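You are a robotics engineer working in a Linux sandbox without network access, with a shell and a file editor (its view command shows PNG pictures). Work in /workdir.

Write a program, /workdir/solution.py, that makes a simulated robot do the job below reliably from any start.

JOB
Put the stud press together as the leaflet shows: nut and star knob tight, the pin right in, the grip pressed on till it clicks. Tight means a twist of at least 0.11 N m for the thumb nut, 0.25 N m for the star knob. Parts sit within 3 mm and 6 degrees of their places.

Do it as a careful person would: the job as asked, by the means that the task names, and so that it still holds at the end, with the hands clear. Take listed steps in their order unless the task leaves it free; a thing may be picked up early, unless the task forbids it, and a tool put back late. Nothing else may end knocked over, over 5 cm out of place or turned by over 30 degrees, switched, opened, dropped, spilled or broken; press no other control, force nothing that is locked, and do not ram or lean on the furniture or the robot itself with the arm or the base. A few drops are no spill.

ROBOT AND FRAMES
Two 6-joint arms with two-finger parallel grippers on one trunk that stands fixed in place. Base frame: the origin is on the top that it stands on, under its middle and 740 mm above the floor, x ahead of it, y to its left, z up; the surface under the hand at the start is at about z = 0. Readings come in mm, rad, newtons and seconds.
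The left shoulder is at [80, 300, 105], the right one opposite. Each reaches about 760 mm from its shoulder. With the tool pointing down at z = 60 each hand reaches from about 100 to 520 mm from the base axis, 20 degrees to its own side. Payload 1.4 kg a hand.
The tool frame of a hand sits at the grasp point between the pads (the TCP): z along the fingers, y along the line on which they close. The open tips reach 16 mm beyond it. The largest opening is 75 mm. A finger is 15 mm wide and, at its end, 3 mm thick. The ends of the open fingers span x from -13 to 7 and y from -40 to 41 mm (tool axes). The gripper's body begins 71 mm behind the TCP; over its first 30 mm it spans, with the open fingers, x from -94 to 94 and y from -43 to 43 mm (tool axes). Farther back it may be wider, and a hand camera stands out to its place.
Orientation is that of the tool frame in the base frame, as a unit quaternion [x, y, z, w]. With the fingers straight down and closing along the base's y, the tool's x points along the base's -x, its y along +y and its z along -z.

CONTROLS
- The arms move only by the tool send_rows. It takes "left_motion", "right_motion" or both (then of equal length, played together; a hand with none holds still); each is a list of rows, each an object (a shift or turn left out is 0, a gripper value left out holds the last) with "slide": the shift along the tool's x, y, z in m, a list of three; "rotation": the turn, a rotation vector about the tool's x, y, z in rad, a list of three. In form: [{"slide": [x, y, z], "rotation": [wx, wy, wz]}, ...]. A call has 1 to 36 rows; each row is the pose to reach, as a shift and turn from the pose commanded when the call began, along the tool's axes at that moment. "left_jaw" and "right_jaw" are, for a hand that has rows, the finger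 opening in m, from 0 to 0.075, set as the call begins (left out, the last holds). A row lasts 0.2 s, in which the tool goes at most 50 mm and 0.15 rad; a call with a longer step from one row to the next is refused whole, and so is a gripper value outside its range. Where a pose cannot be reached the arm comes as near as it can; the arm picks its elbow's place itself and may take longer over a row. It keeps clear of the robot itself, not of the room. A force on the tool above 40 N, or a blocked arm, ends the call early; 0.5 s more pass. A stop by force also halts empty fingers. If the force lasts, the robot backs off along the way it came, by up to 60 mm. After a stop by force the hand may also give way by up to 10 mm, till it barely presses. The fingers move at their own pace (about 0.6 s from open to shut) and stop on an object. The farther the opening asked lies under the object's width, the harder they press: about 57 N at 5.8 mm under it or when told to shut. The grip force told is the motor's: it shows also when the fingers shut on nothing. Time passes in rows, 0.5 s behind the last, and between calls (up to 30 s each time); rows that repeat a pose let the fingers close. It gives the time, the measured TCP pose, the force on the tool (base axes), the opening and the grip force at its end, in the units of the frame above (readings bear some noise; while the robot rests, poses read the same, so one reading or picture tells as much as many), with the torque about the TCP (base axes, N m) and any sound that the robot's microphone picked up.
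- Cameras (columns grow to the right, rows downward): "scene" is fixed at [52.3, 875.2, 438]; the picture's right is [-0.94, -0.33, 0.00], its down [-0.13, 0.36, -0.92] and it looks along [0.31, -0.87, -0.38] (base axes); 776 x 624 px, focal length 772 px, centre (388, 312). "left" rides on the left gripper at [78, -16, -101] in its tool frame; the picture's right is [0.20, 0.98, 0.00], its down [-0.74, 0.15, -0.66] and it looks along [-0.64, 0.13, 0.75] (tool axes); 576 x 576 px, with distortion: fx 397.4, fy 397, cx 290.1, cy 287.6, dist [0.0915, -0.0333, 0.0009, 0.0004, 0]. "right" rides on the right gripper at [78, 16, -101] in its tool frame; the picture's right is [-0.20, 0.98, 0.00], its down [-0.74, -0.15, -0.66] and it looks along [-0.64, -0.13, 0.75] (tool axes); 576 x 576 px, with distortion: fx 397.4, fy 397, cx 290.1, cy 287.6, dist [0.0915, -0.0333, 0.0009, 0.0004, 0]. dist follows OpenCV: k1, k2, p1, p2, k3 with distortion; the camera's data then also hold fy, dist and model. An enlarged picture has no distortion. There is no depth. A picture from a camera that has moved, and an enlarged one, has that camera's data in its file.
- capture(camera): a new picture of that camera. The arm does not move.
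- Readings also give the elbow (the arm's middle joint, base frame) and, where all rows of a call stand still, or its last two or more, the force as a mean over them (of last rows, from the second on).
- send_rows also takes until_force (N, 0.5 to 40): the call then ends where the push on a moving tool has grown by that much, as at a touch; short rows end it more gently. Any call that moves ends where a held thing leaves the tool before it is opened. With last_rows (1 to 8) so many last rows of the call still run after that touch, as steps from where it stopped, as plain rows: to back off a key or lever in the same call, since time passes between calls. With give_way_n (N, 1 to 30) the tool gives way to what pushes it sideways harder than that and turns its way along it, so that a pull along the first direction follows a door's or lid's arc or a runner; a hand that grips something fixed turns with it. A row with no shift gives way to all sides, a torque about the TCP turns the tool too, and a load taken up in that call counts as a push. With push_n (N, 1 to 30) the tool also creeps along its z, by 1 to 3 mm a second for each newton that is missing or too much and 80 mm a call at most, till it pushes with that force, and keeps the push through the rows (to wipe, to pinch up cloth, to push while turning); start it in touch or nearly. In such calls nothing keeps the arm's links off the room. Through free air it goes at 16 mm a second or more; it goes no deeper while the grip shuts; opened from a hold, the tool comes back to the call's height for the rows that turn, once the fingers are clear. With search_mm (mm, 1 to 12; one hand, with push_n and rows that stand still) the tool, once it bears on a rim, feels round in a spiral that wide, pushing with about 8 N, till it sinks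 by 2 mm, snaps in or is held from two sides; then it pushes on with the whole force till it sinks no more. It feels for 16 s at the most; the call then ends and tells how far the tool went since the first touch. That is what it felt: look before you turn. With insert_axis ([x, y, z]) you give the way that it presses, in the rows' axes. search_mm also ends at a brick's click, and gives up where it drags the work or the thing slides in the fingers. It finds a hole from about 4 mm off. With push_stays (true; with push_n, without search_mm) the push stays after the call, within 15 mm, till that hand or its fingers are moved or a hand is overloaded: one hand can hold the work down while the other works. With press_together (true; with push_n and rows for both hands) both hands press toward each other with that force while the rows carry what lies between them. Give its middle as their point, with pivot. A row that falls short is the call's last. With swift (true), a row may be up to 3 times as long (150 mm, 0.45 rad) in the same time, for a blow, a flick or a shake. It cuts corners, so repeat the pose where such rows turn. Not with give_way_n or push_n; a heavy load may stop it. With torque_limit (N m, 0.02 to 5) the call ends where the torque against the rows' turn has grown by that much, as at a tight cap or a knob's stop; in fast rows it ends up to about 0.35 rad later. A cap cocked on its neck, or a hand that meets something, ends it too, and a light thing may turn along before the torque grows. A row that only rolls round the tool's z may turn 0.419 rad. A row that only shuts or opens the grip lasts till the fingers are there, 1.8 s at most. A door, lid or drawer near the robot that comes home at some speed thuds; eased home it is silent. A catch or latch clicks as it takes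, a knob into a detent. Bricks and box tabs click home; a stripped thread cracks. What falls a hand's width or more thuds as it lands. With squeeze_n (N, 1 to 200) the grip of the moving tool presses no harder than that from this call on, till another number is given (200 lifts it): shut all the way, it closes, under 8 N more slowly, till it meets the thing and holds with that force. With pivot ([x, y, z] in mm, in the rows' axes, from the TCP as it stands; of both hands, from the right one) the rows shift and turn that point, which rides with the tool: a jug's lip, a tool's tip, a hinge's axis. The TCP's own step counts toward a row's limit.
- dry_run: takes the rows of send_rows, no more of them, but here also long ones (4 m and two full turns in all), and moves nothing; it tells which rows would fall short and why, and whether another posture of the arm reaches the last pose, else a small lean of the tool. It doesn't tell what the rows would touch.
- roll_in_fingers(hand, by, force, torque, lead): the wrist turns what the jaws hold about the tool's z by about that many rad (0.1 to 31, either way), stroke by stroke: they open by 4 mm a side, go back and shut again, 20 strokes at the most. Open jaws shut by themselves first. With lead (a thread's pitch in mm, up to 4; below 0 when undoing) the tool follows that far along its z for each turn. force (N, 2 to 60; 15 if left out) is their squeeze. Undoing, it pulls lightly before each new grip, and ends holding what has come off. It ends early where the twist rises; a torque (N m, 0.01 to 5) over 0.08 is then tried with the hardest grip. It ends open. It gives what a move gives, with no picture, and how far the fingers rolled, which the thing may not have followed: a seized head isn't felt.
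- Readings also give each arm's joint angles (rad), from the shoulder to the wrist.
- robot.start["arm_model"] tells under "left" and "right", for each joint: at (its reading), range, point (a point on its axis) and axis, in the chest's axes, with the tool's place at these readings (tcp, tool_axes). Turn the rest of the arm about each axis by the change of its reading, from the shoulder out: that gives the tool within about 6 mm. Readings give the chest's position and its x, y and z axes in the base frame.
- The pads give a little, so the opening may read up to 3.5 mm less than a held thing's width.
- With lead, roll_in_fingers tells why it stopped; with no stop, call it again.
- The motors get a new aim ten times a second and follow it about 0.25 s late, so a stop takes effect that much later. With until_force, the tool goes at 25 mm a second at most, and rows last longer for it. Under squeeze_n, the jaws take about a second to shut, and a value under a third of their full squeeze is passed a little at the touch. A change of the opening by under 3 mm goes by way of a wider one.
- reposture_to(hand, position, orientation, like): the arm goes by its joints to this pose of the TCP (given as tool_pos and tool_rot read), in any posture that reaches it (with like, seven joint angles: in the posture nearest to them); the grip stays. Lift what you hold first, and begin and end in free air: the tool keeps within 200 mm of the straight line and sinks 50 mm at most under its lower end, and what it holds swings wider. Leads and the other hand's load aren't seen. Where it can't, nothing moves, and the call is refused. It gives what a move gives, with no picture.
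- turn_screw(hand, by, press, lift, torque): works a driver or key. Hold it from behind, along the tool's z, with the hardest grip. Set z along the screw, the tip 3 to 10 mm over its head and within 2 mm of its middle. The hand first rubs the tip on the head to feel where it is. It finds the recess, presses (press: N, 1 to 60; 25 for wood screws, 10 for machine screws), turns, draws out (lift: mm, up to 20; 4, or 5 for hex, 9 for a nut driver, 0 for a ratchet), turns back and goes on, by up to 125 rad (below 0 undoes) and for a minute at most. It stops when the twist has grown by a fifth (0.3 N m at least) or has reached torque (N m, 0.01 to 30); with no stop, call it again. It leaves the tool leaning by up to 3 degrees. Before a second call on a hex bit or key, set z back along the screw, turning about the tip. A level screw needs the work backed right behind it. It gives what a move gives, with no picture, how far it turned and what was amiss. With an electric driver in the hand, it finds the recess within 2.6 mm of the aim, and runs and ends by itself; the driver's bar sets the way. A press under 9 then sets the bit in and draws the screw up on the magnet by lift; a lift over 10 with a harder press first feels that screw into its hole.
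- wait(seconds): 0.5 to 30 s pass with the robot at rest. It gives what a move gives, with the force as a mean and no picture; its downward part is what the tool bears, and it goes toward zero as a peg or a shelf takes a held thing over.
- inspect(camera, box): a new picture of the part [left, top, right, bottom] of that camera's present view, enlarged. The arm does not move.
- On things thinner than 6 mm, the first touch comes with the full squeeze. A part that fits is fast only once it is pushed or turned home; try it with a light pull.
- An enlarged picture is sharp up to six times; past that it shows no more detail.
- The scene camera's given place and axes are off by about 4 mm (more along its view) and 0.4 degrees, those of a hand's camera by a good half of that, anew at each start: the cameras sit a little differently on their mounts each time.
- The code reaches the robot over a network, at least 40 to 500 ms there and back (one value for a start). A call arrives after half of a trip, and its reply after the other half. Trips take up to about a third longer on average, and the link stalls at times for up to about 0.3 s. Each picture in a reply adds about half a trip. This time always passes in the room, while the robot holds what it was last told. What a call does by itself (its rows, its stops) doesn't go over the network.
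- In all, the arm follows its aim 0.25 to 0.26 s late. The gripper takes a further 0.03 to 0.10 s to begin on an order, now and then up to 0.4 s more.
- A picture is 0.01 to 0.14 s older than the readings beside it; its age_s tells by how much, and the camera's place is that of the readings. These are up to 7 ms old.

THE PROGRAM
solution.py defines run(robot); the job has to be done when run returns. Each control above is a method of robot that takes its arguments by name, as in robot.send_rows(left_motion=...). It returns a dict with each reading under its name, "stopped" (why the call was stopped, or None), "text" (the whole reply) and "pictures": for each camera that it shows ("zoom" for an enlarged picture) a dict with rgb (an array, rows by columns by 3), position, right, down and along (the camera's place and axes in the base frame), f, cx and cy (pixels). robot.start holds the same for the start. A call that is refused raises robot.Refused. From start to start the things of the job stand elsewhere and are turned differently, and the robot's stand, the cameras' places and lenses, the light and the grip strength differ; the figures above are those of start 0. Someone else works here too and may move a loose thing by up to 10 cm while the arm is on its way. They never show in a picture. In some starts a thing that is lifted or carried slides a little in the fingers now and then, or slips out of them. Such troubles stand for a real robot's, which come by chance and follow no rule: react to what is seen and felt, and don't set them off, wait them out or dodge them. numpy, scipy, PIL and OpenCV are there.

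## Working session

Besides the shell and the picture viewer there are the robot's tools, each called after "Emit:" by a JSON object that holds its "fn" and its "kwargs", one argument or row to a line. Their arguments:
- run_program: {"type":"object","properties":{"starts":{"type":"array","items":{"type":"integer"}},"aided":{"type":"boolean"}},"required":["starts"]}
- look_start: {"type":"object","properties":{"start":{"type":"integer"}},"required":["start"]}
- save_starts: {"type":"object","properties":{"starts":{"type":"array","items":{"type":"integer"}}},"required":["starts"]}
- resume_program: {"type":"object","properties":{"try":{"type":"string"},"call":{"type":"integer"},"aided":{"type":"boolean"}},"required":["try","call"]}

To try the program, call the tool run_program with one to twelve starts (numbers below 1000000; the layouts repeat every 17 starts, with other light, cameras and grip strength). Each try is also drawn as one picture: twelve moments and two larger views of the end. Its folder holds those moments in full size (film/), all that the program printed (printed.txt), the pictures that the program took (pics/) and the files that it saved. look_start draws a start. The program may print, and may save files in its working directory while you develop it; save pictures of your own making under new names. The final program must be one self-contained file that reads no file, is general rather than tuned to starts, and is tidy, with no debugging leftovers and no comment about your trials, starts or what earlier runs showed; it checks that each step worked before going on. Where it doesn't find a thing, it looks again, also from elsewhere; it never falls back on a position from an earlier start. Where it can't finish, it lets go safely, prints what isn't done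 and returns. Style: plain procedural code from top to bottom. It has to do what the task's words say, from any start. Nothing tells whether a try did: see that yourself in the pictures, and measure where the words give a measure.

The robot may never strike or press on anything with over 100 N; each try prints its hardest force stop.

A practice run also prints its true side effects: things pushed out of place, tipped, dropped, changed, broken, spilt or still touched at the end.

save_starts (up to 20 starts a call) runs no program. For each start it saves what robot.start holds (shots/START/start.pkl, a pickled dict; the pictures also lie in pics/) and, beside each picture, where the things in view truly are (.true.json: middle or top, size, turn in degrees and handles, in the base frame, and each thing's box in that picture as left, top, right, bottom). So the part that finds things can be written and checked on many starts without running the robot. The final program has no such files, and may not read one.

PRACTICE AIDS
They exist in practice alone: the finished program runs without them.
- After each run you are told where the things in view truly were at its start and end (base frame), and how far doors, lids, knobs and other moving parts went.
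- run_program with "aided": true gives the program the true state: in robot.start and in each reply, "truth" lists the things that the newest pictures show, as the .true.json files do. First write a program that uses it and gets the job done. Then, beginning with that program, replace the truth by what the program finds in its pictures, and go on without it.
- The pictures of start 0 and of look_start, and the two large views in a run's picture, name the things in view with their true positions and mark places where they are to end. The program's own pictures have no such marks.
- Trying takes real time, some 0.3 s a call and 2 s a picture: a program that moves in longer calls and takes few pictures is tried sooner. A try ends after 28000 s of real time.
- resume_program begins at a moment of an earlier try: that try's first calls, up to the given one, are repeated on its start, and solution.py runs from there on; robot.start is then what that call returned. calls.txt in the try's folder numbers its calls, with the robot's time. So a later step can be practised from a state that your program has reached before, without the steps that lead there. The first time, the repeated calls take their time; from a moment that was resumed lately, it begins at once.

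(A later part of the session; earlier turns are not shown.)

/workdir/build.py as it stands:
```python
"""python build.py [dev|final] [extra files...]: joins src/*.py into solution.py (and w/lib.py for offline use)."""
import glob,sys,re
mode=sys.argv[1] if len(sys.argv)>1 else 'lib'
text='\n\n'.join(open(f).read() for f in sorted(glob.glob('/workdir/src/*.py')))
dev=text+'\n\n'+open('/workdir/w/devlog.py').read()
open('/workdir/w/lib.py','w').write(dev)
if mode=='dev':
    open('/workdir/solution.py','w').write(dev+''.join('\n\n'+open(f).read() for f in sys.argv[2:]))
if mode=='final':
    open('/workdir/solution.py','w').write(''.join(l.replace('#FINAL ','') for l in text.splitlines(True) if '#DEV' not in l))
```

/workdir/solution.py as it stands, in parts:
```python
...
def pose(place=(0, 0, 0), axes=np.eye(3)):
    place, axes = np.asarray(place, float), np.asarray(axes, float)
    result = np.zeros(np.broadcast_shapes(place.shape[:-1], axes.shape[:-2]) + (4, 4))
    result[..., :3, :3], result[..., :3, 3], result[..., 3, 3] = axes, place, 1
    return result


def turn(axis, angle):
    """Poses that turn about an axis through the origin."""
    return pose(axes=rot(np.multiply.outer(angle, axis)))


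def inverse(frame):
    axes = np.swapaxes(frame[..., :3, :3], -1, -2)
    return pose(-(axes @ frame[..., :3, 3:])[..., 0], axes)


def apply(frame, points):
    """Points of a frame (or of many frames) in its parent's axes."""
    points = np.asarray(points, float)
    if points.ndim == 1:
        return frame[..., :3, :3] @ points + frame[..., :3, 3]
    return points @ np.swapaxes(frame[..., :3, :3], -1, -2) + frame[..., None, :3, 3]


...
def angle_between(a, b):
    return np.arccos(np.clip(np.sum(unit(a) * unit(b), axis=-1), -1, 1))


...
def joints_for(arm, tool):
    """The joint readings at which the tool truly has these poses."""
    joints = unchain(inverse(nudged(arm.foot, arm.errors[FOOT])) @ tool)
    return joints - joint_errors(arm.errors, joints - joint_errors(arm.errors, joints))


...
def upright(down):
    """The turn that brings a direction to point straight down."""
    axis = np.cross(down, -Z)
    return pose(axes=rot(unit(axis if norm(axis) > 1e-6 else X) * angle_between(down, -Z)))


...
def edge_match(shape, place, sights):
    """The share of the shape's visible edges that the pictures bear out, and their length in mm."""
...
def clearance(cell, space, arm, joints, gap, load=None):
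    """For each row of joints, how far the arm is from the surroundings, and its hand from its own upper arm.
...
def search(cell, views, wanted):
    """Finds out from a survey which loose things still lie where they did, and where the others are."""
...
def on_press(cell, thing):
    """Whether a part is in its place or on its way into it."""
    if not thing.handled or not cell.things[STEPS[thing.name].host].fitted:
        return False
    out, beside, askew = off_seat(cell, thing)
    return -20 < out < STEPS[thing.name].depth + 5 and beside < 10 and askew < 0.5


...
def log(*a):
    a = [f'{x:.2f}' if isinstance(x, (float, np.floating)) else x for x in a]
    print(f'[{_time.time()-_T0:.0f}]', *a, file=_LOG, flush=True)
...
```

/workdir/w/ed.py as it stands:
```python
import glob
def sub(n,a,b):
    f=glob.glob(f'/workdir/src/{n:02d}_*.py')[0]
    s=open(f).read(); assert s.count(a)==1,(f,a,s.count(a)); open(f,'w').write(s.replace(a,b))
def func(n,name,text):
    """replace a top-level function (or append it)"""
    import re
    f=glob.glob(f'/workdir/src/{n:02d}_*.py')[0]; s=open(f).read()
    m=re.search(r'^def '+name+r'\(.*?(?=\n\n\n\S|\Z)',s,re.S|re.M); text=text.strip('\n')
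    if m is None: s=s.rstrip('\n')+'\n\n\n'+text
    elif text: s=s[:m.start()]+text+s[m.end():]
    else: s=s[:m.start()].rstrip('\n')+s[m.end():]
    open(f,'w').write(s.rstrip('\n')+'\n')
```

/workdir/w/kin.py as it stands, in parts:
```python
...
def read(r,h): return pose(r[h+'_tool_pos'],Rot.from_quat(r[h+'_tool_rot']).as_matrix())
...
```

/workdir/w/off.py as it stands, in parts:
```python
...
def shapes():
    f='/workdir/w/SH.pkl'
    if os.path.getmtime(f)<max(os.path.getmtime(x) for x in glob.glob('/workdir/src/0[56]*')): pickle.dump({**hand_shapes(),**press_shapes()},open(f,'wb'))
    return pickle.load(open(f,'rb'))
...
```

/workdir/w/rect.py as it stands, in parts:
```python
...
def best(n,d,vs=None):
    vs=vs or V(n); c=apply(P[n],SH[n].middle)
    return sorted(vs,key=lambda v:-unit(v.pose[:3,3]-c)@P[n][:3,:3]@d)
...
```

```bash
cd /workdir && grep -v "settle\|anchor\|pic " runs/033_start119/log.txt | cut -c1-140 | head -24; python3 build.py dev w/plan.py; grep -n "^PLAN" solution.py
```

```text
[765] RESUMED ['/workdir/runs/032_start119/snap_381.pkl', '1036.2', '919.4000000000001'] 1036.20
[776] SNAP before head call 382 t 1045.10 cpu 8.81
[791]  close head 2 match 0.58 0.00 [-0.16 -0.04  1.46 -0.06 -0.05 -0.38] [403.86 -41.2    1.7 ]
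[792]  plan head 1.19 pick_up left 0
[803]   hover head left match 0.63 590.16 [-1.45 -0.37 -0.02  0.01  0.    0.74]
[807]   shut 24.80 of 24.60 57.40 [ 0.35  0.42 -0.01  0.2  -0.1   0.1 ]
[827]   grasp head 1 match 0.67 [25.44 -0.69 30.79  0.07  2.17 -0.24] gap 24.80
[851]  close head 2 match 0.70 0.00 [-0.69  1.28  1.69 -0.21 -0.17  0.57] [402.34 -42.51   0.97]
[852]  plan head 1.19 pick_up left 0
[861]   hover head left match 0.66 592.74 [-0.01 -0.87 -0.03  0.01  0.    0.31]
[866]   shut 24.80 of 24.60 56.70 [-1.2   0.55 -3.3   0.22  0.12 -0.01]
[871]   grasp head 1 match 0.70 [-2.94  0.06 -0.89 -0.01  0.14  0.05] gap 24.80
[871]  plan head -0.35 None left 0
[872] SNAP held head call 431 t 1171.20 cpu 24.94
[889]   grasp head 2 match 0.74 [ 0.83  0.17 -0.42 -0.61  0.05 -0.05] gap 24.80
[891] SNAP hover head call 439 t 1189.90 cpu 26.38
[895]   grasp head 2 match 0.62 [ 0.95 -0.1   2.62  0.54  0.43  0.07] gap 24.80
[895]    line [-1.38 -1.35  2.99 -0.26 -0.4   0.12]
[901]   grasp head 2 match 0.58 [ 0.69 -0.47  3.48 -0.28 -1.74 -0.42] gap 24.80
[902]    line [-0.26  2.27  0.99  1.82  0.07 -0.73]
[909]   grasp head 2 match 0.66 [ 2.65  0.8   6.03 -0.04 -0.01  0.54] gap 24.80
[909]    line [-0.93  0.12  5.69 -0.28  0.69  0.55]
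[917]   grasp head 2 match 0.65 [-0.11  0.08  0.34 -0.01  0.09  0.04] gap 24.80
[917]    line [-0.18  0.54  1.94  0.04 -0.06  0.03]
2736:PLAN=['base',*STEPS]
```

Emit:
{"fn": "run_program", "kwargs": {
  "starts": [120,121,123,124,125,132,136,139]
}}

```text
start 120: the program ran to its end; ended at 2514 s after 931 calls; force stops 0; side effects: none; picture: runs/034_start120/film.png
truly, at the start (base frame, mm): lower die middle [317.0, 334.0, 37.0], turned -75.0 degrees; edge guide middle [227.0, 226.0, 10.0], turned -9.0 degrees; press head middle [421.0, -53.0, 48.0], turned -105.0 degrees; return spring middle [205.0, 138.0, 13.0], turned 139.0 degrees; press ram middle [328.0, 290.0, 58.0], turned -75.0 degrees; pivot pin middle [402.0, 242.0, 22.0], turned -22.0 degrees; thumb nut middle [177.0, 306.0, 12.0], turned -177.0 degrees; star knob middle [260.0, 131.0, 13.0], turned 177.0 degrees; parts block middle [328.0, 290.0, 18.0], turned -75.0 degrees; lever rest middle [237.0, -86.0, 9.0], turned -71.0 degrees; press leaflet middle [576.0, -41.0, 133.0], turned -92.0 degrees
truly, at the end (base frame, mm): lower die middle [350.0, 52.0, 25.0], turned 73.0 degrees; edge guide middle [351.0, 94.0, 34.0], turned -90.0 degrees; press head middle [350.0, 98.0, 153.0], turned -90.0 degrees; return spring middle [350.0, 52.0, 158.0], turned 135.0 degrees; press ram middle [349.0, 52.0, 125.0], turned -68.0 degrees; press lever middle [351.0, 14.0, 198.0], turned -90.0 degrees; pivot pin middle [345.0, 89.0, 190.0], turned -90.0 degrees; thumb nut middle [350.0, 97.0, 40.0], turned 152.0 degrees; star knob middle [349.0, 138.0, 157.0], turned -121.0 degrees; lever grip middle [352.0, -68.0, 211.0], turned 0.0 degrees; parts block middle [328.0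, 289.0, 18.0], turned -75.0 degrees; lever rest middle [236.0, -86.0, 9.0], turned -71.0 degrees
The press is put together.

start 121: the program ran to its end; ended at 2873 s after 1069 calls; force stops 0; side effects: none; picture: runs/034_start121/film.png
truly, at the start (base frame, mm): lower die middle [372.0, 244.0, 37.0], turned -86.0 degrees; edge guide middle [220.0, -93.0, 10.0], turned -110.0 degrees; press head middle [472.0, 44.0, 48.0], turned 105.0 degrees; return spring middle [298.0, 268.0, 13.0], turned 85.0 degrees; press ram middle [375.0, 199.0, 58.0], turned -86.0 degrees; press lever middle [354.0, -252.0, 16.0], turned 29.0 degrees; pivot pin middle [358.0, 94.0, 29.0], turned 160.0 degrees; thumb nut middle [222.0, 75.0, 12.0], turned -35.0 degrees; star knob middle [293.0, -129.0, 13.0], turned 166.0 degrees; lever grip middle [400.0, -217.0, 23.0], turned 29.0 degrees; lever rest middle [374.0, -231.0, 9.0], turned -61.0 degrees; parts block middle [375.0, 199.0, 18.0], turned -86.0 degrees; letter s type middle [375.0, 483.0, 24.0], turned -90.0 degrees; type stick middle [375.0, 525.0, 9.0], turned -90.0 degrees; press leaflet middle [626.0, -24.0, 133.0], turned -90.0 degrees
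truly, at the end (base frame, mm): lower die middle [350.0, -48.0, 25.0], turned 111.0 degrees; edge guide middle [350.0, -6.0, 34.0], turned -87.0 degrees; press head middle [350.0, -2.0, 153.0], turned -90.0 degrees; return spring middle [349.0, -48.0, 158.0], turned 85.0 degrees; press ram middle [349.0, -47.0, 125.0], turned -58.0 degrees; press lever middle [350.0, -85.0, 198.0], turned -90.0 degrees; pivot pin middle [346.0, -11.0, 190.0], turned 90.0 degrees; thumb nut middle [350.0, -3.0, 40.0], turned -10.0 degrees; star knob middle [349.0, 41.0, 157.0], turned 132.0 degrees; lever grip middle [350.0, -168.0, 211.0], turned -8.0 degrees; lever rest middle [374.0, -230.0, 9.0], turned -62.0 degrees; parts block middle [375.0, 199.0, 18.0], turned -86.0 degrees; letter s type middle [375.0, 483.0, 24.0], turned -90.0 degrees; figure four type middle [375.0, 525.0, 24.0], turned 90.0 degrees; type stick middle [375.0, 525.0, 9.0], turned -90.0 degrees; letter t type middle [375.0, 567.0, 24.0], turned -90.0 degrees
The press is put together.

start 123: the program ran to its end; ended at 2832 s after 1086 calls; force stops 0; side effects: none; picture: runs/034_start123/film.png
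truly, at the start (base frame, mm): lower die middle [340.0, 331.0, 37.0], turned -61.0 degrees; edge guide middle [408.0, 103.0, 10.0], turned 109.0 degrees; press head middle [105.0, -29.0, 48.0], turned 69.0 degrees; return spring middle [419.0, -197.0, 13.0], turned -43.0 degrees; press ram middle [361.0, 292.0, 58.0], turned -61.0 degrees; press lever middle [220.0, -130.0, 16.0], turned 2.0 degrees; pivot pin middle [231.0, 51.0, 22.0], turned 173.0 degrees; star knob middle [178.0, 114.0, 13.0], turned -93.0 degrees; lever grip middle [277.0, -118.0, 23.0], turned 2.0 degrees; parts block middle [361.0, 292.0, 18.0], turned -61.0 degrees; lever rest middle [247.0, -119.0, 9.0], turned -88.0 degrees; press leaflet middle [572.0, -39.0, 133.0], turned -90.0 degrees
truly, at the end (base frame, mm): lower die middle [300.0, 2.0, 25.0], turned -114.0 degrees; edge guide middle [300.0, 44.0, 34.0], turned -90.0 degrees; press head middle [300.0, 48.0, 153.0], turned -90.0 degrees; return spring middle [300.0, 3.0, 158.0], turned -53.0 degrees; press ram middle [299.0, 3.0, 125.0], turned -27.0 degrees; press lever middle [299.0, -36.0, 198.0], turned -90.0 degrees; pivot pin middle [295.0, 38.0, 190.0], turned 90.0 degrees; thumb nut middle [300.0, 47.0, 40.0], turned 27.0 degrees; star knob middle [302.0, 90.0, 157.0], turned -13.0 degrees; lever grip middle [299.0, -118.0, 211.0], turned 2.0 degrees; parts block middle [361.0, 291.0, 18.0], turned -62.0 degrees; lever rest middle [246.0, -119.0, 9.0], turned -88.0 degrees
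Trouble: the spring does not sit right
The press is put together.

start 124: the program ran to its end; ended at 2664 s after 966 calls; force stops 0; side effects: none; picture: runs/034_start124/film.png
truly, at the start (base frame, mm): lower die middle [348.0, 278.0, 37.0], turned -82.0 degrees; edge guide middle [176.0, 95.0, 10.0], turned 106.0 degrees; press head middle [236.0, -43.0, 48.0], turned -42.0 degrees; return spring middle [440.0, 168.0, 13.0], turned 163.0 degrees; press ram middle [355.0, 233.0, 58.0], turned -82.0 degrees; press lever middle [354.0, -230.0, 16.0], turned 9.0 degrees; pivot pin middle [434.0, 68.0, 22.0], turned -97.0 degrees; thumb nut middle [276.0, 190.0, 12.0], turned -17.0 degrees; star knob middle [268.0, 118.0, 13.0], turned -107.0 degrees; lever grip middle [409.0, -212.0, 23.0], turned 9.0 degrees; parts block middle [355.0, 233.0, 18.0], turned -82.0 degrees; lever rest middle [380.0, -216.0, 9.0], turned -81.0 degrees; letter s type middle [375.0, 483.0, 24.0], turned -90.0 degrees; type stick middle [375.0, 525.0, 9.0], turned -90.0 degrees; letter l type middle [280.0, 525.0, 24.0], turned -90.0 degrees; type stick middle [280.0, 525.0, 9.0], turned -90.0 degrees
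truly, at the end (base frame, mm): lower die middle [350.0, -48.0, 25.0], turned 121.0 degrees; edge guide middle [350.0, -6.0, 34.0], turned -92.0 degrees; press head middle [350.0, -2.0, 153.0], turned -89.0 degrees; return spring middle [351.0, -48.0, 158.0], turned -157.0 degrees; press ram middle [351.0, -47.0, 125.0], turned -72.0 degrees; press lever middle [351.0, -86.0, 197.0], turned -90.0 degrees; pivot pin middle [346.0, -12.0, 190.0], turned -89.0 degrees; thumb nut middle [350.0, -3.0, 40.0], turned 43.0 degrees; star knob middle [349.0, 39.0, 158.0], turned -127.0 degrees; lever grip middle [350.0, -169.0, 210.0], turned -9.0 degrees; parts block middle [354.0, 233.0, 18.0], turned -82.0 degrees; lever rest middle [379.0, -217.0, 9.0], turned -81.0 degrees
Trouble: the spring does not sit right
The press is put together.

start 125: the program ran to its end; ended at 2465 s after 963 calls; force stops 0; side effects: none; picture: runs/034_start125/film.png
truly, at the start (base frame, mm): lower die middle [365.0, 117.0, 37.0], turned -106.0 degrees; edge guide middle [347.0, -102.0, 10.0], turned -33.0 degrees; press head middle [99.0, -133.0, 48.0], turned -17.0 degrees; return spring middle [200.0, 258.0, 13.0], turned -113.0 degrees; press ram middle [353.0, 74.0, 58.0], turned -106.0 degrees; press lever middle [262.0, -284.0, 16.0], turned 33.0 degrees; pivot pin middle [159.0, -17.0, 22.0], turned -2.0 degrees; thumb nut middle [6.0, 122.0, 12.0], turned 99.0 degrees; star knob middle [95.0, -55.0, 13.0], turned 23.0 degrees; lever grip middle [305.0, -245.0, 23.0], turned 33.0 degrees; lever rest middle [279.0, -261.0, 9.0], turned -57.0 degrees; figure four type middle [275.0, 475.0, 24.0], turned 90.0 degrees; type stick middle [275.0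, 475.0, 9.0], turned -90.0 degrees; parts block middle [353.0, 74.0, 18.0], turned -106.0 degrees; press leaflet middle [523.0, -71.0, 133.0], turned -91.0 degrees; letter l type middle [180.0, 475.0, 24.0], turned -90.0 degrees
truly, at the end (base frame, mm): lower die middle [250.0, -98.0, 25.0], turned 114.0 degrees; edge guide middle [250.0, -56.0, 34.0], turned -90.0 degrees; press head middle [250.0, -52.0, 153.0], turned -90.0 degrees; return spring middle [250.0, -98.0, 158.0], turned 179.0 degrees; press ram middle [250.0, -97.0, 125.0], turned -144.0 degrees; press lever middle [249.0, -136.0, 198.0], turned -90.0 degrees; pivot pin middle [245.0, -62.0, 190.0], turned -91.0 degrees; thumb nut middle [250.0, -53.0, 40.0], turned -132.0 degrees; star knob middle [249.0, -9.0, 157.0], turned 131.0 degrees; lever grip middle [248.0, -218.0, 211.0], turned -6.0 degrees; lever rest middle [280.0, -261.0, 9.0], turned -57.0 degrees; type stick middle [180.0, 475.0, 9.0], turned -90.0 degrees; type stick middle [275.0, 475.0, 9.0], turned -90.0 degrees; parts block middle [353.0, 74.0, 18.0], turned -106.0 degrees; press leaflet middle [523.0, -71.0, 133.0], turned -91.0 degrees
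The press is put together.

start 132: the program ran to its end; ended at 3080 s after 1238 calls; force stops 0; side effects: none; picture: runs/034_start132/film.png
truly, at the start (base frame, mm): lower die middle [377.0, 140.0, 37.0], turned -88.0 degrees; edge guide middle [217.0, 290.0, 10.0], turned 2.0 degrees; press head middle [138.0, -62.0, 48.0], turned 11.0 degrees; return spring middle [266.0, -177.0, 13.0], turned -131.0 degrees; press ram middle [379.0, 95.0, 58.0], turned -88.0 degrees; press lever middle [187.0, -301.0, 16.0], turned 30.0 degrees; pivot pin middle [331.0, -2.0, 22.0], turned 133.0 degrees; thumb nut middle [166.0, 189.0, 12.0], turned 155.0 degrees; star knob middle [162.0, 42.0, 13.0], turned 1.0 degrees; lever grip middle [232.0, -264.0, 23.0], turned 30.0 degrees; letter s type middle [275.0, 433.0, 24.0], turned -90.0 degrees; lever rest middle [206.0, -279.0, 9.0], turned -60.0 degrees; parts block middle [379.0, 95.0, 18.0], turned -88.0 degrees; type stick middle [275.0, 475.0, 9.0], turned -90.0 degrees; press leaflet middle [531.0, -66.0, 133.0], turned -90.0 degrees; type stick middle [180.0, 475.0, 9.0], turned -90.0 degrees
truly, at the end (base frame, mm): lower die middle [250.0, -98.0, 25.0], turned 80.0 degrees; edge guide middle [249.0, -55.0, 34.0], turned -91.0 degrees; press head middle [250.0, -52.0, 153.0], turned -90.0 degrees; return spring middle [250.0, -98.0, 158.0], turned -150.0 degrees; press ram middle [250.0, -97.0, 125.0], turned -27.0 degrees; press lever middle [250.0, -135.0, 198.0], turned -90.0 degrees; pivot pin middle [246.0, -61.0, 190.0], turned 89.0 degrees; thumb nut middle [250.0, -53.0, 40.0], turned 168.0 degrees; star knob middle [251.0, -8.0, 157.0], turned 61.0 degrees; lever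 grip middle [249.0, -218.0, 211.0], turned -6.0 degrees; lever rest middle [205.0, -280.0, 9.0], turned -60.0 degrees; letter l type middle [180.0, 475.0, 24.0], turned -90.0 degrees; type stick middle [180.0, 475.0, 9.0], turned -90.0 degrees; type stick middle [275.0, 475.0, 9.0], turned -90.0 degrees; letter z type middle [180.0, 517.0, 24.0], turned -90.0 degrees; parts block middle [378.0, 94.0, 18.0], turned -88.0 degrees
Trouble: the guide is no longer where it was
The press is put together.

start 136: the program ran to its end; ended at 2700 s after 944 calls; force stops 0; side effects: none; picture: runs/034_start136/film.png
truly, at the start (base frame, mm): lower die middle [425.0, 359.0, 37.0], turned -81.0 degrees; edge guide middle [337.0, 425.0, 10.0], turned -94.0 degrees; press head middle [447.0, -68.0, 48.0], turned -49.0 degrees; return spring middle [338.0, 317.0, 13.0], turned -55.0 degrees; press ram middle [432.0, 314.0, 58.0], turned -81.0 degrees; press lever middle [257.0, -181.0, 16.0], turned 9.0 degrees; pivot pin middle [469.0, 104.0, 22.0], turned -27.0 degrees; thumb nut middle [336.0, 230.0, 12.0], turned 84.0 degrees; star knob middle [219.0, 165.0, 13.0], turned 68.0 degrees; lever grip middle [312.0, -162.0, 23.0], turned 9.0 degrees; parts block middle [432.0, 314.0, 18.0], turned -81.0 degrees; lever rest middle [283.0, -167.0, 9.0], turned -81.0 degrees; letter s type middle [375.0, 583.0, 24.0], turned -90.0 degrees; press leaflet middle [630.0, 71.0, 133.0], turned -91.0 degrees; type stick middle [375.0, 625.0, 9.0], turned -90.0 degrees
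truly, at the end (base frame, mm): lower die middle [350.0, 52.0, 25.0], turned 82.0 degrees; edge guide middle [350.0, 94.0, 34.0], turned -88.0 degrees; press head middle [350.0, 98.0, 153.0], turned -90.0 degrees; return spring middle [349.0, 53.0, 158.0], turned 15.0 degrees; press ram middle [350.0, 53.0, 125.0], turned -55.0 degrees; press lever middle [349.0, 14.0, 198.0], turned -90.0 degrees; pivot pin middle [345.0, 88.0, 190.0], turned -90.0 degrees; thumb nut middle [350.0, 97.0, 40.0], turned -55.0 degrees; star knob middle [349.0, 141.0, 157.0], turned 131.0 degrees; lever grip middle [349.0, -68.0, 211.0], turned -1.0 degrees; lever rest middle [283.0, -167.0, 9.0], turned -81.0 degrees; parts block middle [431.0, 312.0, 18.0], turned -81.0 degrees; letter s type middle [375.0, 583.0, 24.0], turned -90.0 degrees; type stick middle [375.0, 625.0, 9.0], turned -90.0 degrees
The press is put together.

start 139: the program ran to its end; ended at 3071 s after 1208 calls; force stops 0; side effects: none; picture: runs/034_start139/film.png
truly, at the start (base frame, mm): lower die middle [299.0, 117.0, 37.0], turned -103.0 degrees; edge guide middle [175.0, 147.0, 10.0], turned -109.0 degrees; press head middle [232.0, -164.0, 48.0], turned 107.0 degrees; return spring middle [341.0, 248.0, 13.0], turned 108.0 degrees; press ram middle [289.0, 74.0, 58.0], turned -103.0 degrees; pivot pin middle [231.0, 48.0, 6.0], turned 63.0 degrees; thumb nut middle [110.0, -110.0, 12.0], turned -19.0 degrees; star knob middle [175.0, 9.0, 13.0], turned 17.0 degrees; lever grip middle [239.0, -353.0, 23.0], turned 28.0 degrees; letter s type middle [325.0, 383.0, 24.0], turned -90.0 degrees; figure four type middle [325.0, 425.0, 24.0], turned 90.0 degrees; type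 stick middle [325.0, 425.0, 9.0], turned -90.0 degrees; lever rest middle [212.0, -368.0, 9.0], turned -62.0 degrees; parts block middle [289.0, 74.0, 18.0], turned -103.0 degrees; press leaflet middle [552.0, 0.0, 133.0], turned -95.0 degrees; type leaflet middle [579.0, 640.0, 133.0], turned -90.0 degrees
truly, at the end (base frame, mm): lower die middle [300.0, -148.0, 25.0], turned -136.0 degrees; edge guide middle [300.0, -104.0, 34.0], turned -90.0 degrees; press head middle [300.0, -102.0, 153.0], turned -90.0 degrees; return spring middle [301.0, -148.0, 158.0], turned 116.0 degrees; press ram middle [300.0, -148.0, 125.0], turned -74.0 degrees; press lever middle [300.0, -185.0, 198.0], turned -90.0 degrees; pivot pin middle [296.0, -111.0, 190.0], turned 90.0 degrees; thumb nut middle [300.0, -103.0, 40.0], turned 33.0 degrees; star knob middle [301.0, -59.0, 157.0], turned 49.0 degrees; lever grip middle [300.0, -268.0, 211.0], turned -5.0 degrees; lever rest middle [211.0, -368.0, 9.0], turned -61.0 degrees; letter s type middle [325.0, 383.0, 24.0], turned -90.0 degrees; type stick middle [325.0, 425.0, 9.0], turned -90.0 degrees; parts block middle [289.0, 73.0, 18.0], turned -103.0 degrees
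Trouble: the guide is no longer where it was
The press is put together.
```

```bash
cd /workdir && python3 - <<'E'
import glob,re
for f in sorted(glob.glob('runs/034_*/log.txt')):
    part=None; tw={}; snd=[]
    for l in open(f):
        m=re.search(r'SNAP before (\w+)',l)
        if m: part=m.group(1)
        m=re.search(r'turn \d+ \S+ twist (\S+)',l)
        if m: tw.setdefault(part,[]).append(float(m.group(1)))
        if 'SOUND' in l: snd.append(part+':'+l.split('heard:')[1].strip())
    print(f.split('/')[1],{k:v[-3:] for k,v in tw.items()},snd)
E
cp -r src w/src_bak8; python3 build.py final && wc solution.py && grep -n "DEV\|FINAL\|log(\|snapshot\|show(\|pickle\|open(\|truth\|PLAN\b" solution.py; awk 'length>125' solution.py | wc -l; awk '{ if (length>m) m=length } END {print m}' solution.py; python3 -m pyflakes solution.py 2>&1 | head; python3 - <<'E'
import ast,re,collections,builtins
s=open('/workdir/solution.py').read(); t=ast.parse(s)
names=collections.Counter(n.id for n in ast.walk(t) if isinstance(n,ast.Name) and isinstance(n.ctx,ast.Load))
top=[]
for n in t.body:
    if isinstance(n,(ast.FunctionDef,ast.ClassDef)): top.append(n.name)
    elif isinstance(n,ast.Assign): top+=[x.id for x in ast.walk(n) if isinstance(x,ast.Name) and isinstance(x.ctx,ast.Store)]
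    elif isinstance(n,(ast.Import,ast.ImportFrom)): top+=[(a.asname or a.name) for a in n.names]
print('unused top',[x for x in top if not names[x]])
for f in t.body:
    if isinstance(f,ast.FunctionDef):
        st={x.id for x in ast.walk(f) if isinstance(x,ast.Name) and isinstance(x.ctx,ast.Store)}|{a.arg for x in ast.walk(f) if isinstance(x,ast.arguments) for a in x.args+x.kwonlyargs+[y for y in (x.vararg,x.kwarg) if y]}|{x.name for x in ast.walk(f) if isinstance(x,(ast.FunctionDef,ast.ExceptHandler)) and x is not f and x.name}
        ld={x.id for x in ast.walk(f) if isinstance(x,ast.Name) and isinstance(x.ctx,ast.Load)}
        if st-ld-{'_'}: print('unused in',f.name,st-ld-{'_'})
        if ld-st-set(top)-set(dir(builtins)): print('undefined in',f.name,ld-st-set(top)-set(dir(builtins)))
E
sed -n 1,30p solution.py
```

```text
034_start120 {'nut': [0.07, -0.02, -0.06], 'knob': [0.11, -0.04, -0.16]} ['grip:snap']
034_start121 {'nut': [0.07, -0.08, 0.01], 'knob': [0.03, -0.13, -0.07]} ['grip:snap']
034_start123 {'nut': [0.03, -0.02, -0.08], 'knob': [0.08, -0.02, -0.08]} ['grip:snap']
034_start124 {'nut': [0.03, -0.04, -0.07], 'knob': [0.04, 0.07, -0.13]} ['grip:snap']
034_start125 {'nut': [-0.0, -0.07, -0.06], 'knob': [0.09, -0.1, -0.02]} ['grip:snap']
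034_start132 {'nut': [-0.0, -0.01, -0.03], 'knob': [0.09, -0.06, -0.07]} ['grip:snap']
034_start136 {'nut': [0.02, 0.03, -0.02], 'knob': [0.08, -0.15, 0.05]} ['grip:snap']
034_start139 {'nut': [0.15, 0.07, -0.0], 'knob': [0.0, -0.09, -0.06]} ['grip:snap']
  2614  17328 135965 solution.py
417:    logs = np.log(cv2.GaussianBlur(rgb.astype(np.float32), (0, 0), blur) + 4)
852:        logs = 1000 * np.log(cv2.GaussianBlur(view.rgb.astype(np.float32), (0, 0), 0.9) + 14)
15
128
python3.13: No module named pyflakes
unused top ['run']
unused in new_step {'way', 'short', 'seat', 'title', 'depth', 'caught', 'pitch', 'push', 'twist', 'hands', 'host'}
"""Puts the stud press together.

The arms first calibrate themselves against the bench's pattern. Every part is then found by fitting its
shape to the hand cameras' pictures, picked up, measured again in the fingers, fitted and checked.
Lengths are in mm, angles in rad, poses are 4 x 4 matrices.
"""
from types import SimpleNamespace as Record

import cv2
import numpy as np
from scipy import ndimage
from scipy.linalg import block_diag
from scipy.spatial import ConvexHull, cKDTree
from scipy.spatial.distance import cdist
from scipy.spatial.transform import Rotation

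HANDS = ("left", "right")
OTHER = {"left": "right", "right": "left"}
SIDE = {"left": 1.0, "right": -1.0}
X, Y, Z = np.eye(3)
DEG = np.pi / 180
RANDOM = np.random.default_rng(0)


class Trouble(Exception):
    """Something did not go as planned; the step is then begun anew."""


# ---------------------------------------------------------------- geometry
```

View /workdir/runs/034_start132/film.png

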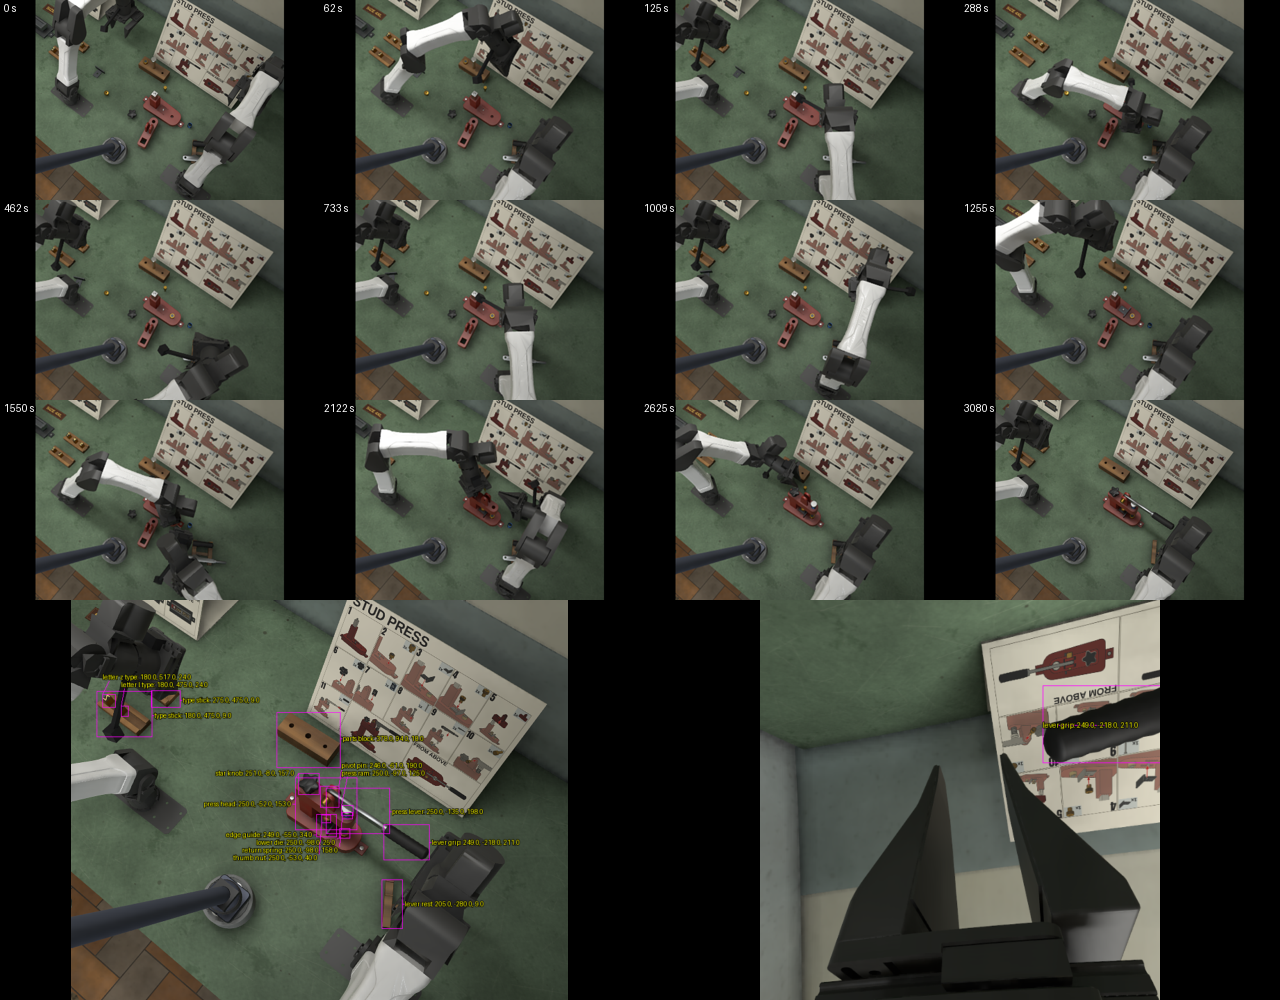

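```bash
cd /workdir && grep "STOP" runs/034_start120/log.txt | cut -c1-260; for f in runs/034_*/log.txt; do echo $f $(grep -c "STOP" $f) $(grep "STOP" $f | grep -o "[0-9.]* N m" | paste -sd' '); done; grep -B3 -A6 "STOP" runs/034_start120/log.txt | grep "turn\|STOP" | cut -c1-170; grep -o "'torque_limit': [0-9.]*" runs/034_start120/replies.txt | sort | uniq -c
```

```text
[708] STOP left stopped in row 6 (left hand): the torque grew by the amount asked; the commanded pose is now the measured one [-1.   1.8 -3. ] 
[1006] STOP left stopped in row 9 (left hand): the torque grew by the amount asked; the commanded pose is now the measured one [-0.8  0.6  0.6] 
[1014] STOP left stopped in row 5 (left hand): the torque grew by the amount asked; the commanded pose is now the measured one [-1.   1.4  0.8] 
[1534] STOP left stopped in row 5 (left hand): the torque grew by the amount asked; the commanded pose is now the measured one [-0.9 -0.9 -0.8] 
[1551] STOP left stopped in row 4 (left hand): the torque grew by the amount asked; the commanded pose is now the measured one [ 0.2  2.3 -0.2] 
runs/034_start120/log.txt 5
runs/034_start121/log.txt 5
runs/034_start123/log.txt 5
runs/034_start124/log.txt 5
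runs/034_start125/log.txt 6
runs/034_start132/log.txt 6
runs/034_start136/log.txt 5
runs/034_start139/log.txt 5
[708] STOP left stopped in row 6 (left hand): the torque grew by the amount asked; the commanded pose is now the measured one [-1.   1.8 -3. ] 
[708]    turn 0 5.62 twist 0.00 [-1.   1.8 -3. ] 19.90 59.10 [ 0.  0.  0. -0.  0. -0.]
[716]    turn 1 5.42 twist 0.01 [ 0.54 -0.33  3.12] 19.90 22.70 [ 0.    0.14  1.34 -0.55  0.52  0.83]
[725]    turn 2 5.22 twist 0.04 [-0.43  0.04  3.08] 19.90 23.00 [ 0.07  0.42  1.04 -0.32  0.43  0.53]
[733]    turn 3 5.02 twist 0.04 [ 0.21 -0.26  3.51] 19.50 29.00 [ 0.01  0.18  1.34 -0.51  0.11  0.98]
[743]    turn 4 4.82 twist 0.03 [ 0.02 -0.45  2.74] 19.90 22.50 [-0.04  0.31  1.13 -0.4   0.22  0.42]
[753]    turn 5 4.62 twist 0.04 [ 1.27 -0.87  4.  ] 19.90 22.10 [-0.02  0.36  1.21 -0.48  0.33  0.55]
[997]    turn 30 -0.18 twist 0.07 [ 1.39 -1.41  1.28] 19.50 21.90 [-0.34 -0.14  0.36  0.01  0.04  0.47]
[1006] STOP left stopped in row 9 (left hand): the torque grew by the amount asked; the commanded pose is now the measured one [-0.8  0.6  0.6] 
[1006]    turn 31 -0.38 twist -0.02 [-0.8  0.6  0.6] 19.50 27.50 [0. 0. 0. 0. 0. 0.]
[1014] STOP left stopped in row 5 (left hand): the torque grew by the amount asked; the commanded pose is now the measured one [-1.   1.4  0.8] 
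[1014]    turn 32 -0.58 twist -0.06 [-1.   1.4  0.8] 19.50 27.60 [ 0.  0. -0.  0. -0.  0.]
[1503]    turn 18 0.96 twist 0.06 [-2.69  0.43 -0.15] 36.70 22.40 [-0.11  0.22 -0.09  0.09  0.5   0.25]
[1514]    turn 19 0.60 twist 0.06 [-2.49  0.82 -0.51] 36.70 23.10 [-0.35 -0.1   0.16  0.03 -0.05  0.14]
[1526]    turn 20 0.24 twist 0.11 [-2.58 -0.05  0.14] 37.10 23.20 [-0.15 -0.13  0.04  0.22  0.04  0.45]
[1534] STOP left stopped in row 5 (left hand): the torque grew by the amount asked; the commanded pose is now the measured one [-0.9 -0.9 -0.8] 
[1534]    turn 21 -0.12 twist -0.04 [-0.9 -0.9 -0.8] 35.90 25.30 [ 0. -0.  0.  0.  0. -0.]
[1551] STOP left stopped in row 4 (left hand): the torque grew by the amount asked; the commanded pose is now the measured one [ 0.2  2.3 -0.2] 
[1551]    turn 22 -0.24 twist -0.16 [ 0.2  2.3 -0.2] 36.30 21.10 [0. 0. 0. 0. 0. 0.]
     33 'torque_limit': 0.24
     23 'torque_limit': 0.42
```

```bash
cd /workdir && python3 - <<'E'
import glob,re
for f in sorted(glob.glob('runs/03[24]_*/log.txt')):
    part=None; tw={}; st=False
    for l in open(f):
        m=re.search(r'SNAP before (\w+)',l)
        if m: part=m.group(1)
        if 'STOP' in l and 'torque' in l: st=True
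        m=re.search(r'turn \d+ \S+ twist (\S+)',l)
        if m: tw[part]=tw.get(part,'')+('S' if st else 'T' if float(m.group(1))>0.2 else '.'); st=False
    print(f.split('/')[1],tw)
E
awk 'length>125 {print FILENAME":"FNR": "length}' src/*.py | while read a b; do f=${a%%:*}; n=$(echo $a | cut -d: -f2); sed -n ${n}p $f | grep -v "#DEV" | sed "s|^|$a|"; done
```

```text
032_start113 {'nut': '.......................................SS', 'knob': '..................SS'}
032_start114 {'nut': '....................................SS', 'knob': '...................SS'}
032_start115 {'nut': '..........................................SS', 'knob': '..................SS'}
032_start116 {'nut': '.......................................SS', 'knob': '.................SS'}
032_start117 {'nut': '......................................S..S', 'knob': '....................SS'}
032_start118 {'nut': '....................................SS', 'knob': '..................SS'}
032_start119 {'nut': '........................................S.....S', 'knob': '..................SS'}
032_start122 {'nut': '.......................................................SS', 'knob': 'S.................SS'}
034_start120 {'nut': 'S..............................SS', 'knob': '.....................SS'}
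034_start121 {'nut': 'S.................................................................SS', 'knob': '..................SS'}
034_start123 {'nut': '.....................................SS', 'knob': '.................SS'}
034_start124 {'nut': '........................................SS', 'knob': 'S..................SS'}
034_start125 {'nut': 'S.................................SS', 'knob': 'S.................SS'}
034_start132 {'nut': 'S.................................SS', 'knob': 'S.................SS'}
034_start136 {'nut': 'S..............................SS', 'knob': '..................SS'}
034_start139 {'nut': '..............................................................................S........S', 'knob': 'S.................SS'}
src/04_pictures.py:149:    terms = np.concatenate([-slope, np.cross(slope, ways[:, None]), (gain[:, None] * miss)[..., None], slope[..., :2]], axis=2)
src/04_pictures.py:180:        step = np.linalg.solve(slopes @ stiffness @ slopes.T + np.eye(len(slopes)), slopes @ pull - np.r_[state, noise.ravel()])
src/06_parts.py:143:                    grasp = pose(spot) @ turn(Y, angle) @ turn(X, np.pi / 2) @ upright(side * closing) @ pose(-np.array(point))
src/08_travel.py:62:    points = np.concatenate([cell.clutter] + [apply(thing.pose, thing.shape.skin) for thing in standing_things(cell, without)])
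src/08_travel.py:135:                    at = next(to for to in range(len(stops) - 1, at, -1) if to == at + 1 or grow([[stops[at]]], stops[to], 16))
src/09_finding.py:71:        low, high = np.maximum([corners.min(axis=0) - margin, corners.max(axis=0) + margin + GRID], 0).astype(int) // int(GRID)
src/09_finding.py:116:        alike &= (angle_between(trials[:, :3, :3] @ axis, best[:3, :3] @ axis) < 0.5) & (trials[:, 2, :3] @ best[2, :3] > 0.95)
src/10_looking.py:170:    endwise = (lambda ways: -3 * abs(ways @ thing.pose[:3, 2])) if thing.name == "grip" and not on_press(cell, thing) else None
src/10_looking.py:179:        match, place = max(finds, key=lambda find: edge_match(cell.shapes["grip with its bore stressed"], find[1], sights)[0])
src/11_planning.py:83:            free[rows] = np.minimum(free[rows], clearance(cell, space, arm, joints_for(arm, stage[rows]), gaps[rows]) - extra)
src/11_planning.py:85:    costs[left] = np.interp(free[left], [-1.5, 0.5, 6], [6, 1.4, 0]) + np.interp(room[left], [0.025, 0.07, 0.25], [5, 1.1, 0])
src/11_planning.py:150:    """The cost of passing a part from each of the given grasps to each grasp of the other hand, and the latter turned best."""
src/11_planning.py:173:    passing = (thing.shape.radius > 85 or count > 50) and all(arm.holds is thing or not arm.holds for arm in cell.arms.values())
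src/12_handling.py:163:            options.append((costs[0, k] + plan.values[arm.name][k], pick_up, (arm, thing, tools[0, k], thing.grasps.widths[k])))
src/13_assembling.py:214:        return trace(cell, arm, joints_for(arm, shifted(seat, way * max(out, 0)) @ turn(Z, angles) @ inverse(grasp)), **options)
```

```bash
cd /workdir && cp solution.py w/final_before.py && cd w && python3 - <<'E'
from ed import *
def wrap(n,a,b,indent):
    sub(n,a+' '+b,a+'\n'+' '*indent+b)
wrap(4,'np.cross(slope, ways[:, None]),','(gain[:, None] * miss)',28)
wrap(4,'np.eye(len(slopes)),','slopes @ pull',31)
sub(6,'''grasp = pose(spot) @ turn(Y, angle) @ turn(X, np.pi / 2) @ upright(side * closing) @ pose(-np.array(point))''',
'''grasp = (pose(spot) @ turn(Y, angle) @ turn(X, np.pi / 2)
                             @ upright(side * closing) @ pose(-np.array(point)))''')
wrap(8,'np.concatenate([cell.clutter]','+ [apply(thing.pose',28)
wrap(8,'range(len(stops) - 1, at, -1)','if to == at + 1',30)
sub(9,'''low, high = np.maximum([corners.min(axis=0) - margin, corners.max''','''low, high = np.maximum([corners.min(axis=0) - margin,
                                corners.max''')
sub(9,'''alike &= (angle_between(trials[:, :3, :3] @ axis, best[:3, :3] @ axis) < 0.5) & (trials[:, 2, :3] @ best[2, :3] > 0.95)''',
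'''alike &= ((angle_between(trials[:, :3, :3] @ axis, best[:3, :3] @ axis) < 0.5)
                  & (trials[:, 2, :3] @ best[2, :3] > 0.95))''')
sub(10,'''endwise = (lambda ways: -3 * abs(ways @ thing.pose[:3, 2])) if thing.name == "grip" and not on_press(cell, thing) else None''',
'''endwise = ((lambda ways: -3 * abs(ways @ thing.pose[:3, 2]))
               if thing.name == "grip" and not on_press(cell, thing) else None)''')
wrap(10,'match, place = max(finds,','key=lambda find: edge_match(cell.shapes["grip with',27)
wrap(11,'np.minimum(free[rows],','clearance(cell, space, arm, joints_for(arm, stage',36)
sub(11,'''costs[left] = np.interp(free[left], [-1.5, 0.5, 6], [6, 1.4, 0]) + np.interp(room[left], [0.025, 0.07, 0.25], [5, 1.1, 0])''',
'''costs[left] = (np.interp(free[left], [-1.5, 0.5, 6], [6, 1.4, 0])
                   + np.interp(room[left], [0.025, 0.07, 0.25], [5, 1.1, 0]))''')
sub(11,'from each of the given grasps to each grasp of the other hand, and','from each given grasp to each grasp of the other hand, and')
sub(11,'''passing = (thing.shape.radius > 85 or count > 50) and all(arm.holds is thing or not arm.holds for arm in cell.arms.values())''',
'''passing = ((thing.shape.radius > 85 or count > 50)
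               and all(arm.holds is thing or not arm.holds for arm in cell.arms.values()))''')
wrap(12,'plan.values[arm.name][k], pick_up,','(arm, thing, tools',28)
wrap(13,'@ turn(Z, angles) @ inverse(grasp)),','**options)',21)
E
cd .. && python3 build.py final && python3 - <<'E'
import ast
def d(f):
    t=ast.parse(open(f).read())
    for n in ast.walk(t):
        if isinstance(n,ast.FunctionDef) and ast.get_docstring(n): n.body=n.body[1:]
    return ast.dump(t)
print('same code:',d('/workdir/solution.py')==d('/workdir/w/final_before.py'))
E
awk '{ if (length>m) m=length } END {print m}' solution.py; grep -n "#" solution.py | grep -v "^[0-9]*:# ------" | cut -c1-150; cp solution.py w/final_v1.py; md5sum solution.py
```

```text
same code: True
125
101:# An arm's errors: shift and turn of its foot, joint offsets, shift and turn of its camera, sag per N m.
690:# The press's frame: on the bench under the column, x toward the die, z up.
778:# Each thing's colour, how many turns about its z leave it the same, and how high its holder may lift it.
786:# Where a part may be pinched: the point between the pads, the line on which they close, its width there, a cost.
801:# Where on the pad, in the tool's frame, a pinch may lie; near the tip it holds less steadily.
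1435:# Postures of the left arm, in degrees, that look over its half of the bench from high above anything on it.
0ea8f0dd8ab102dabb41734eba3d635d  solution.py
```

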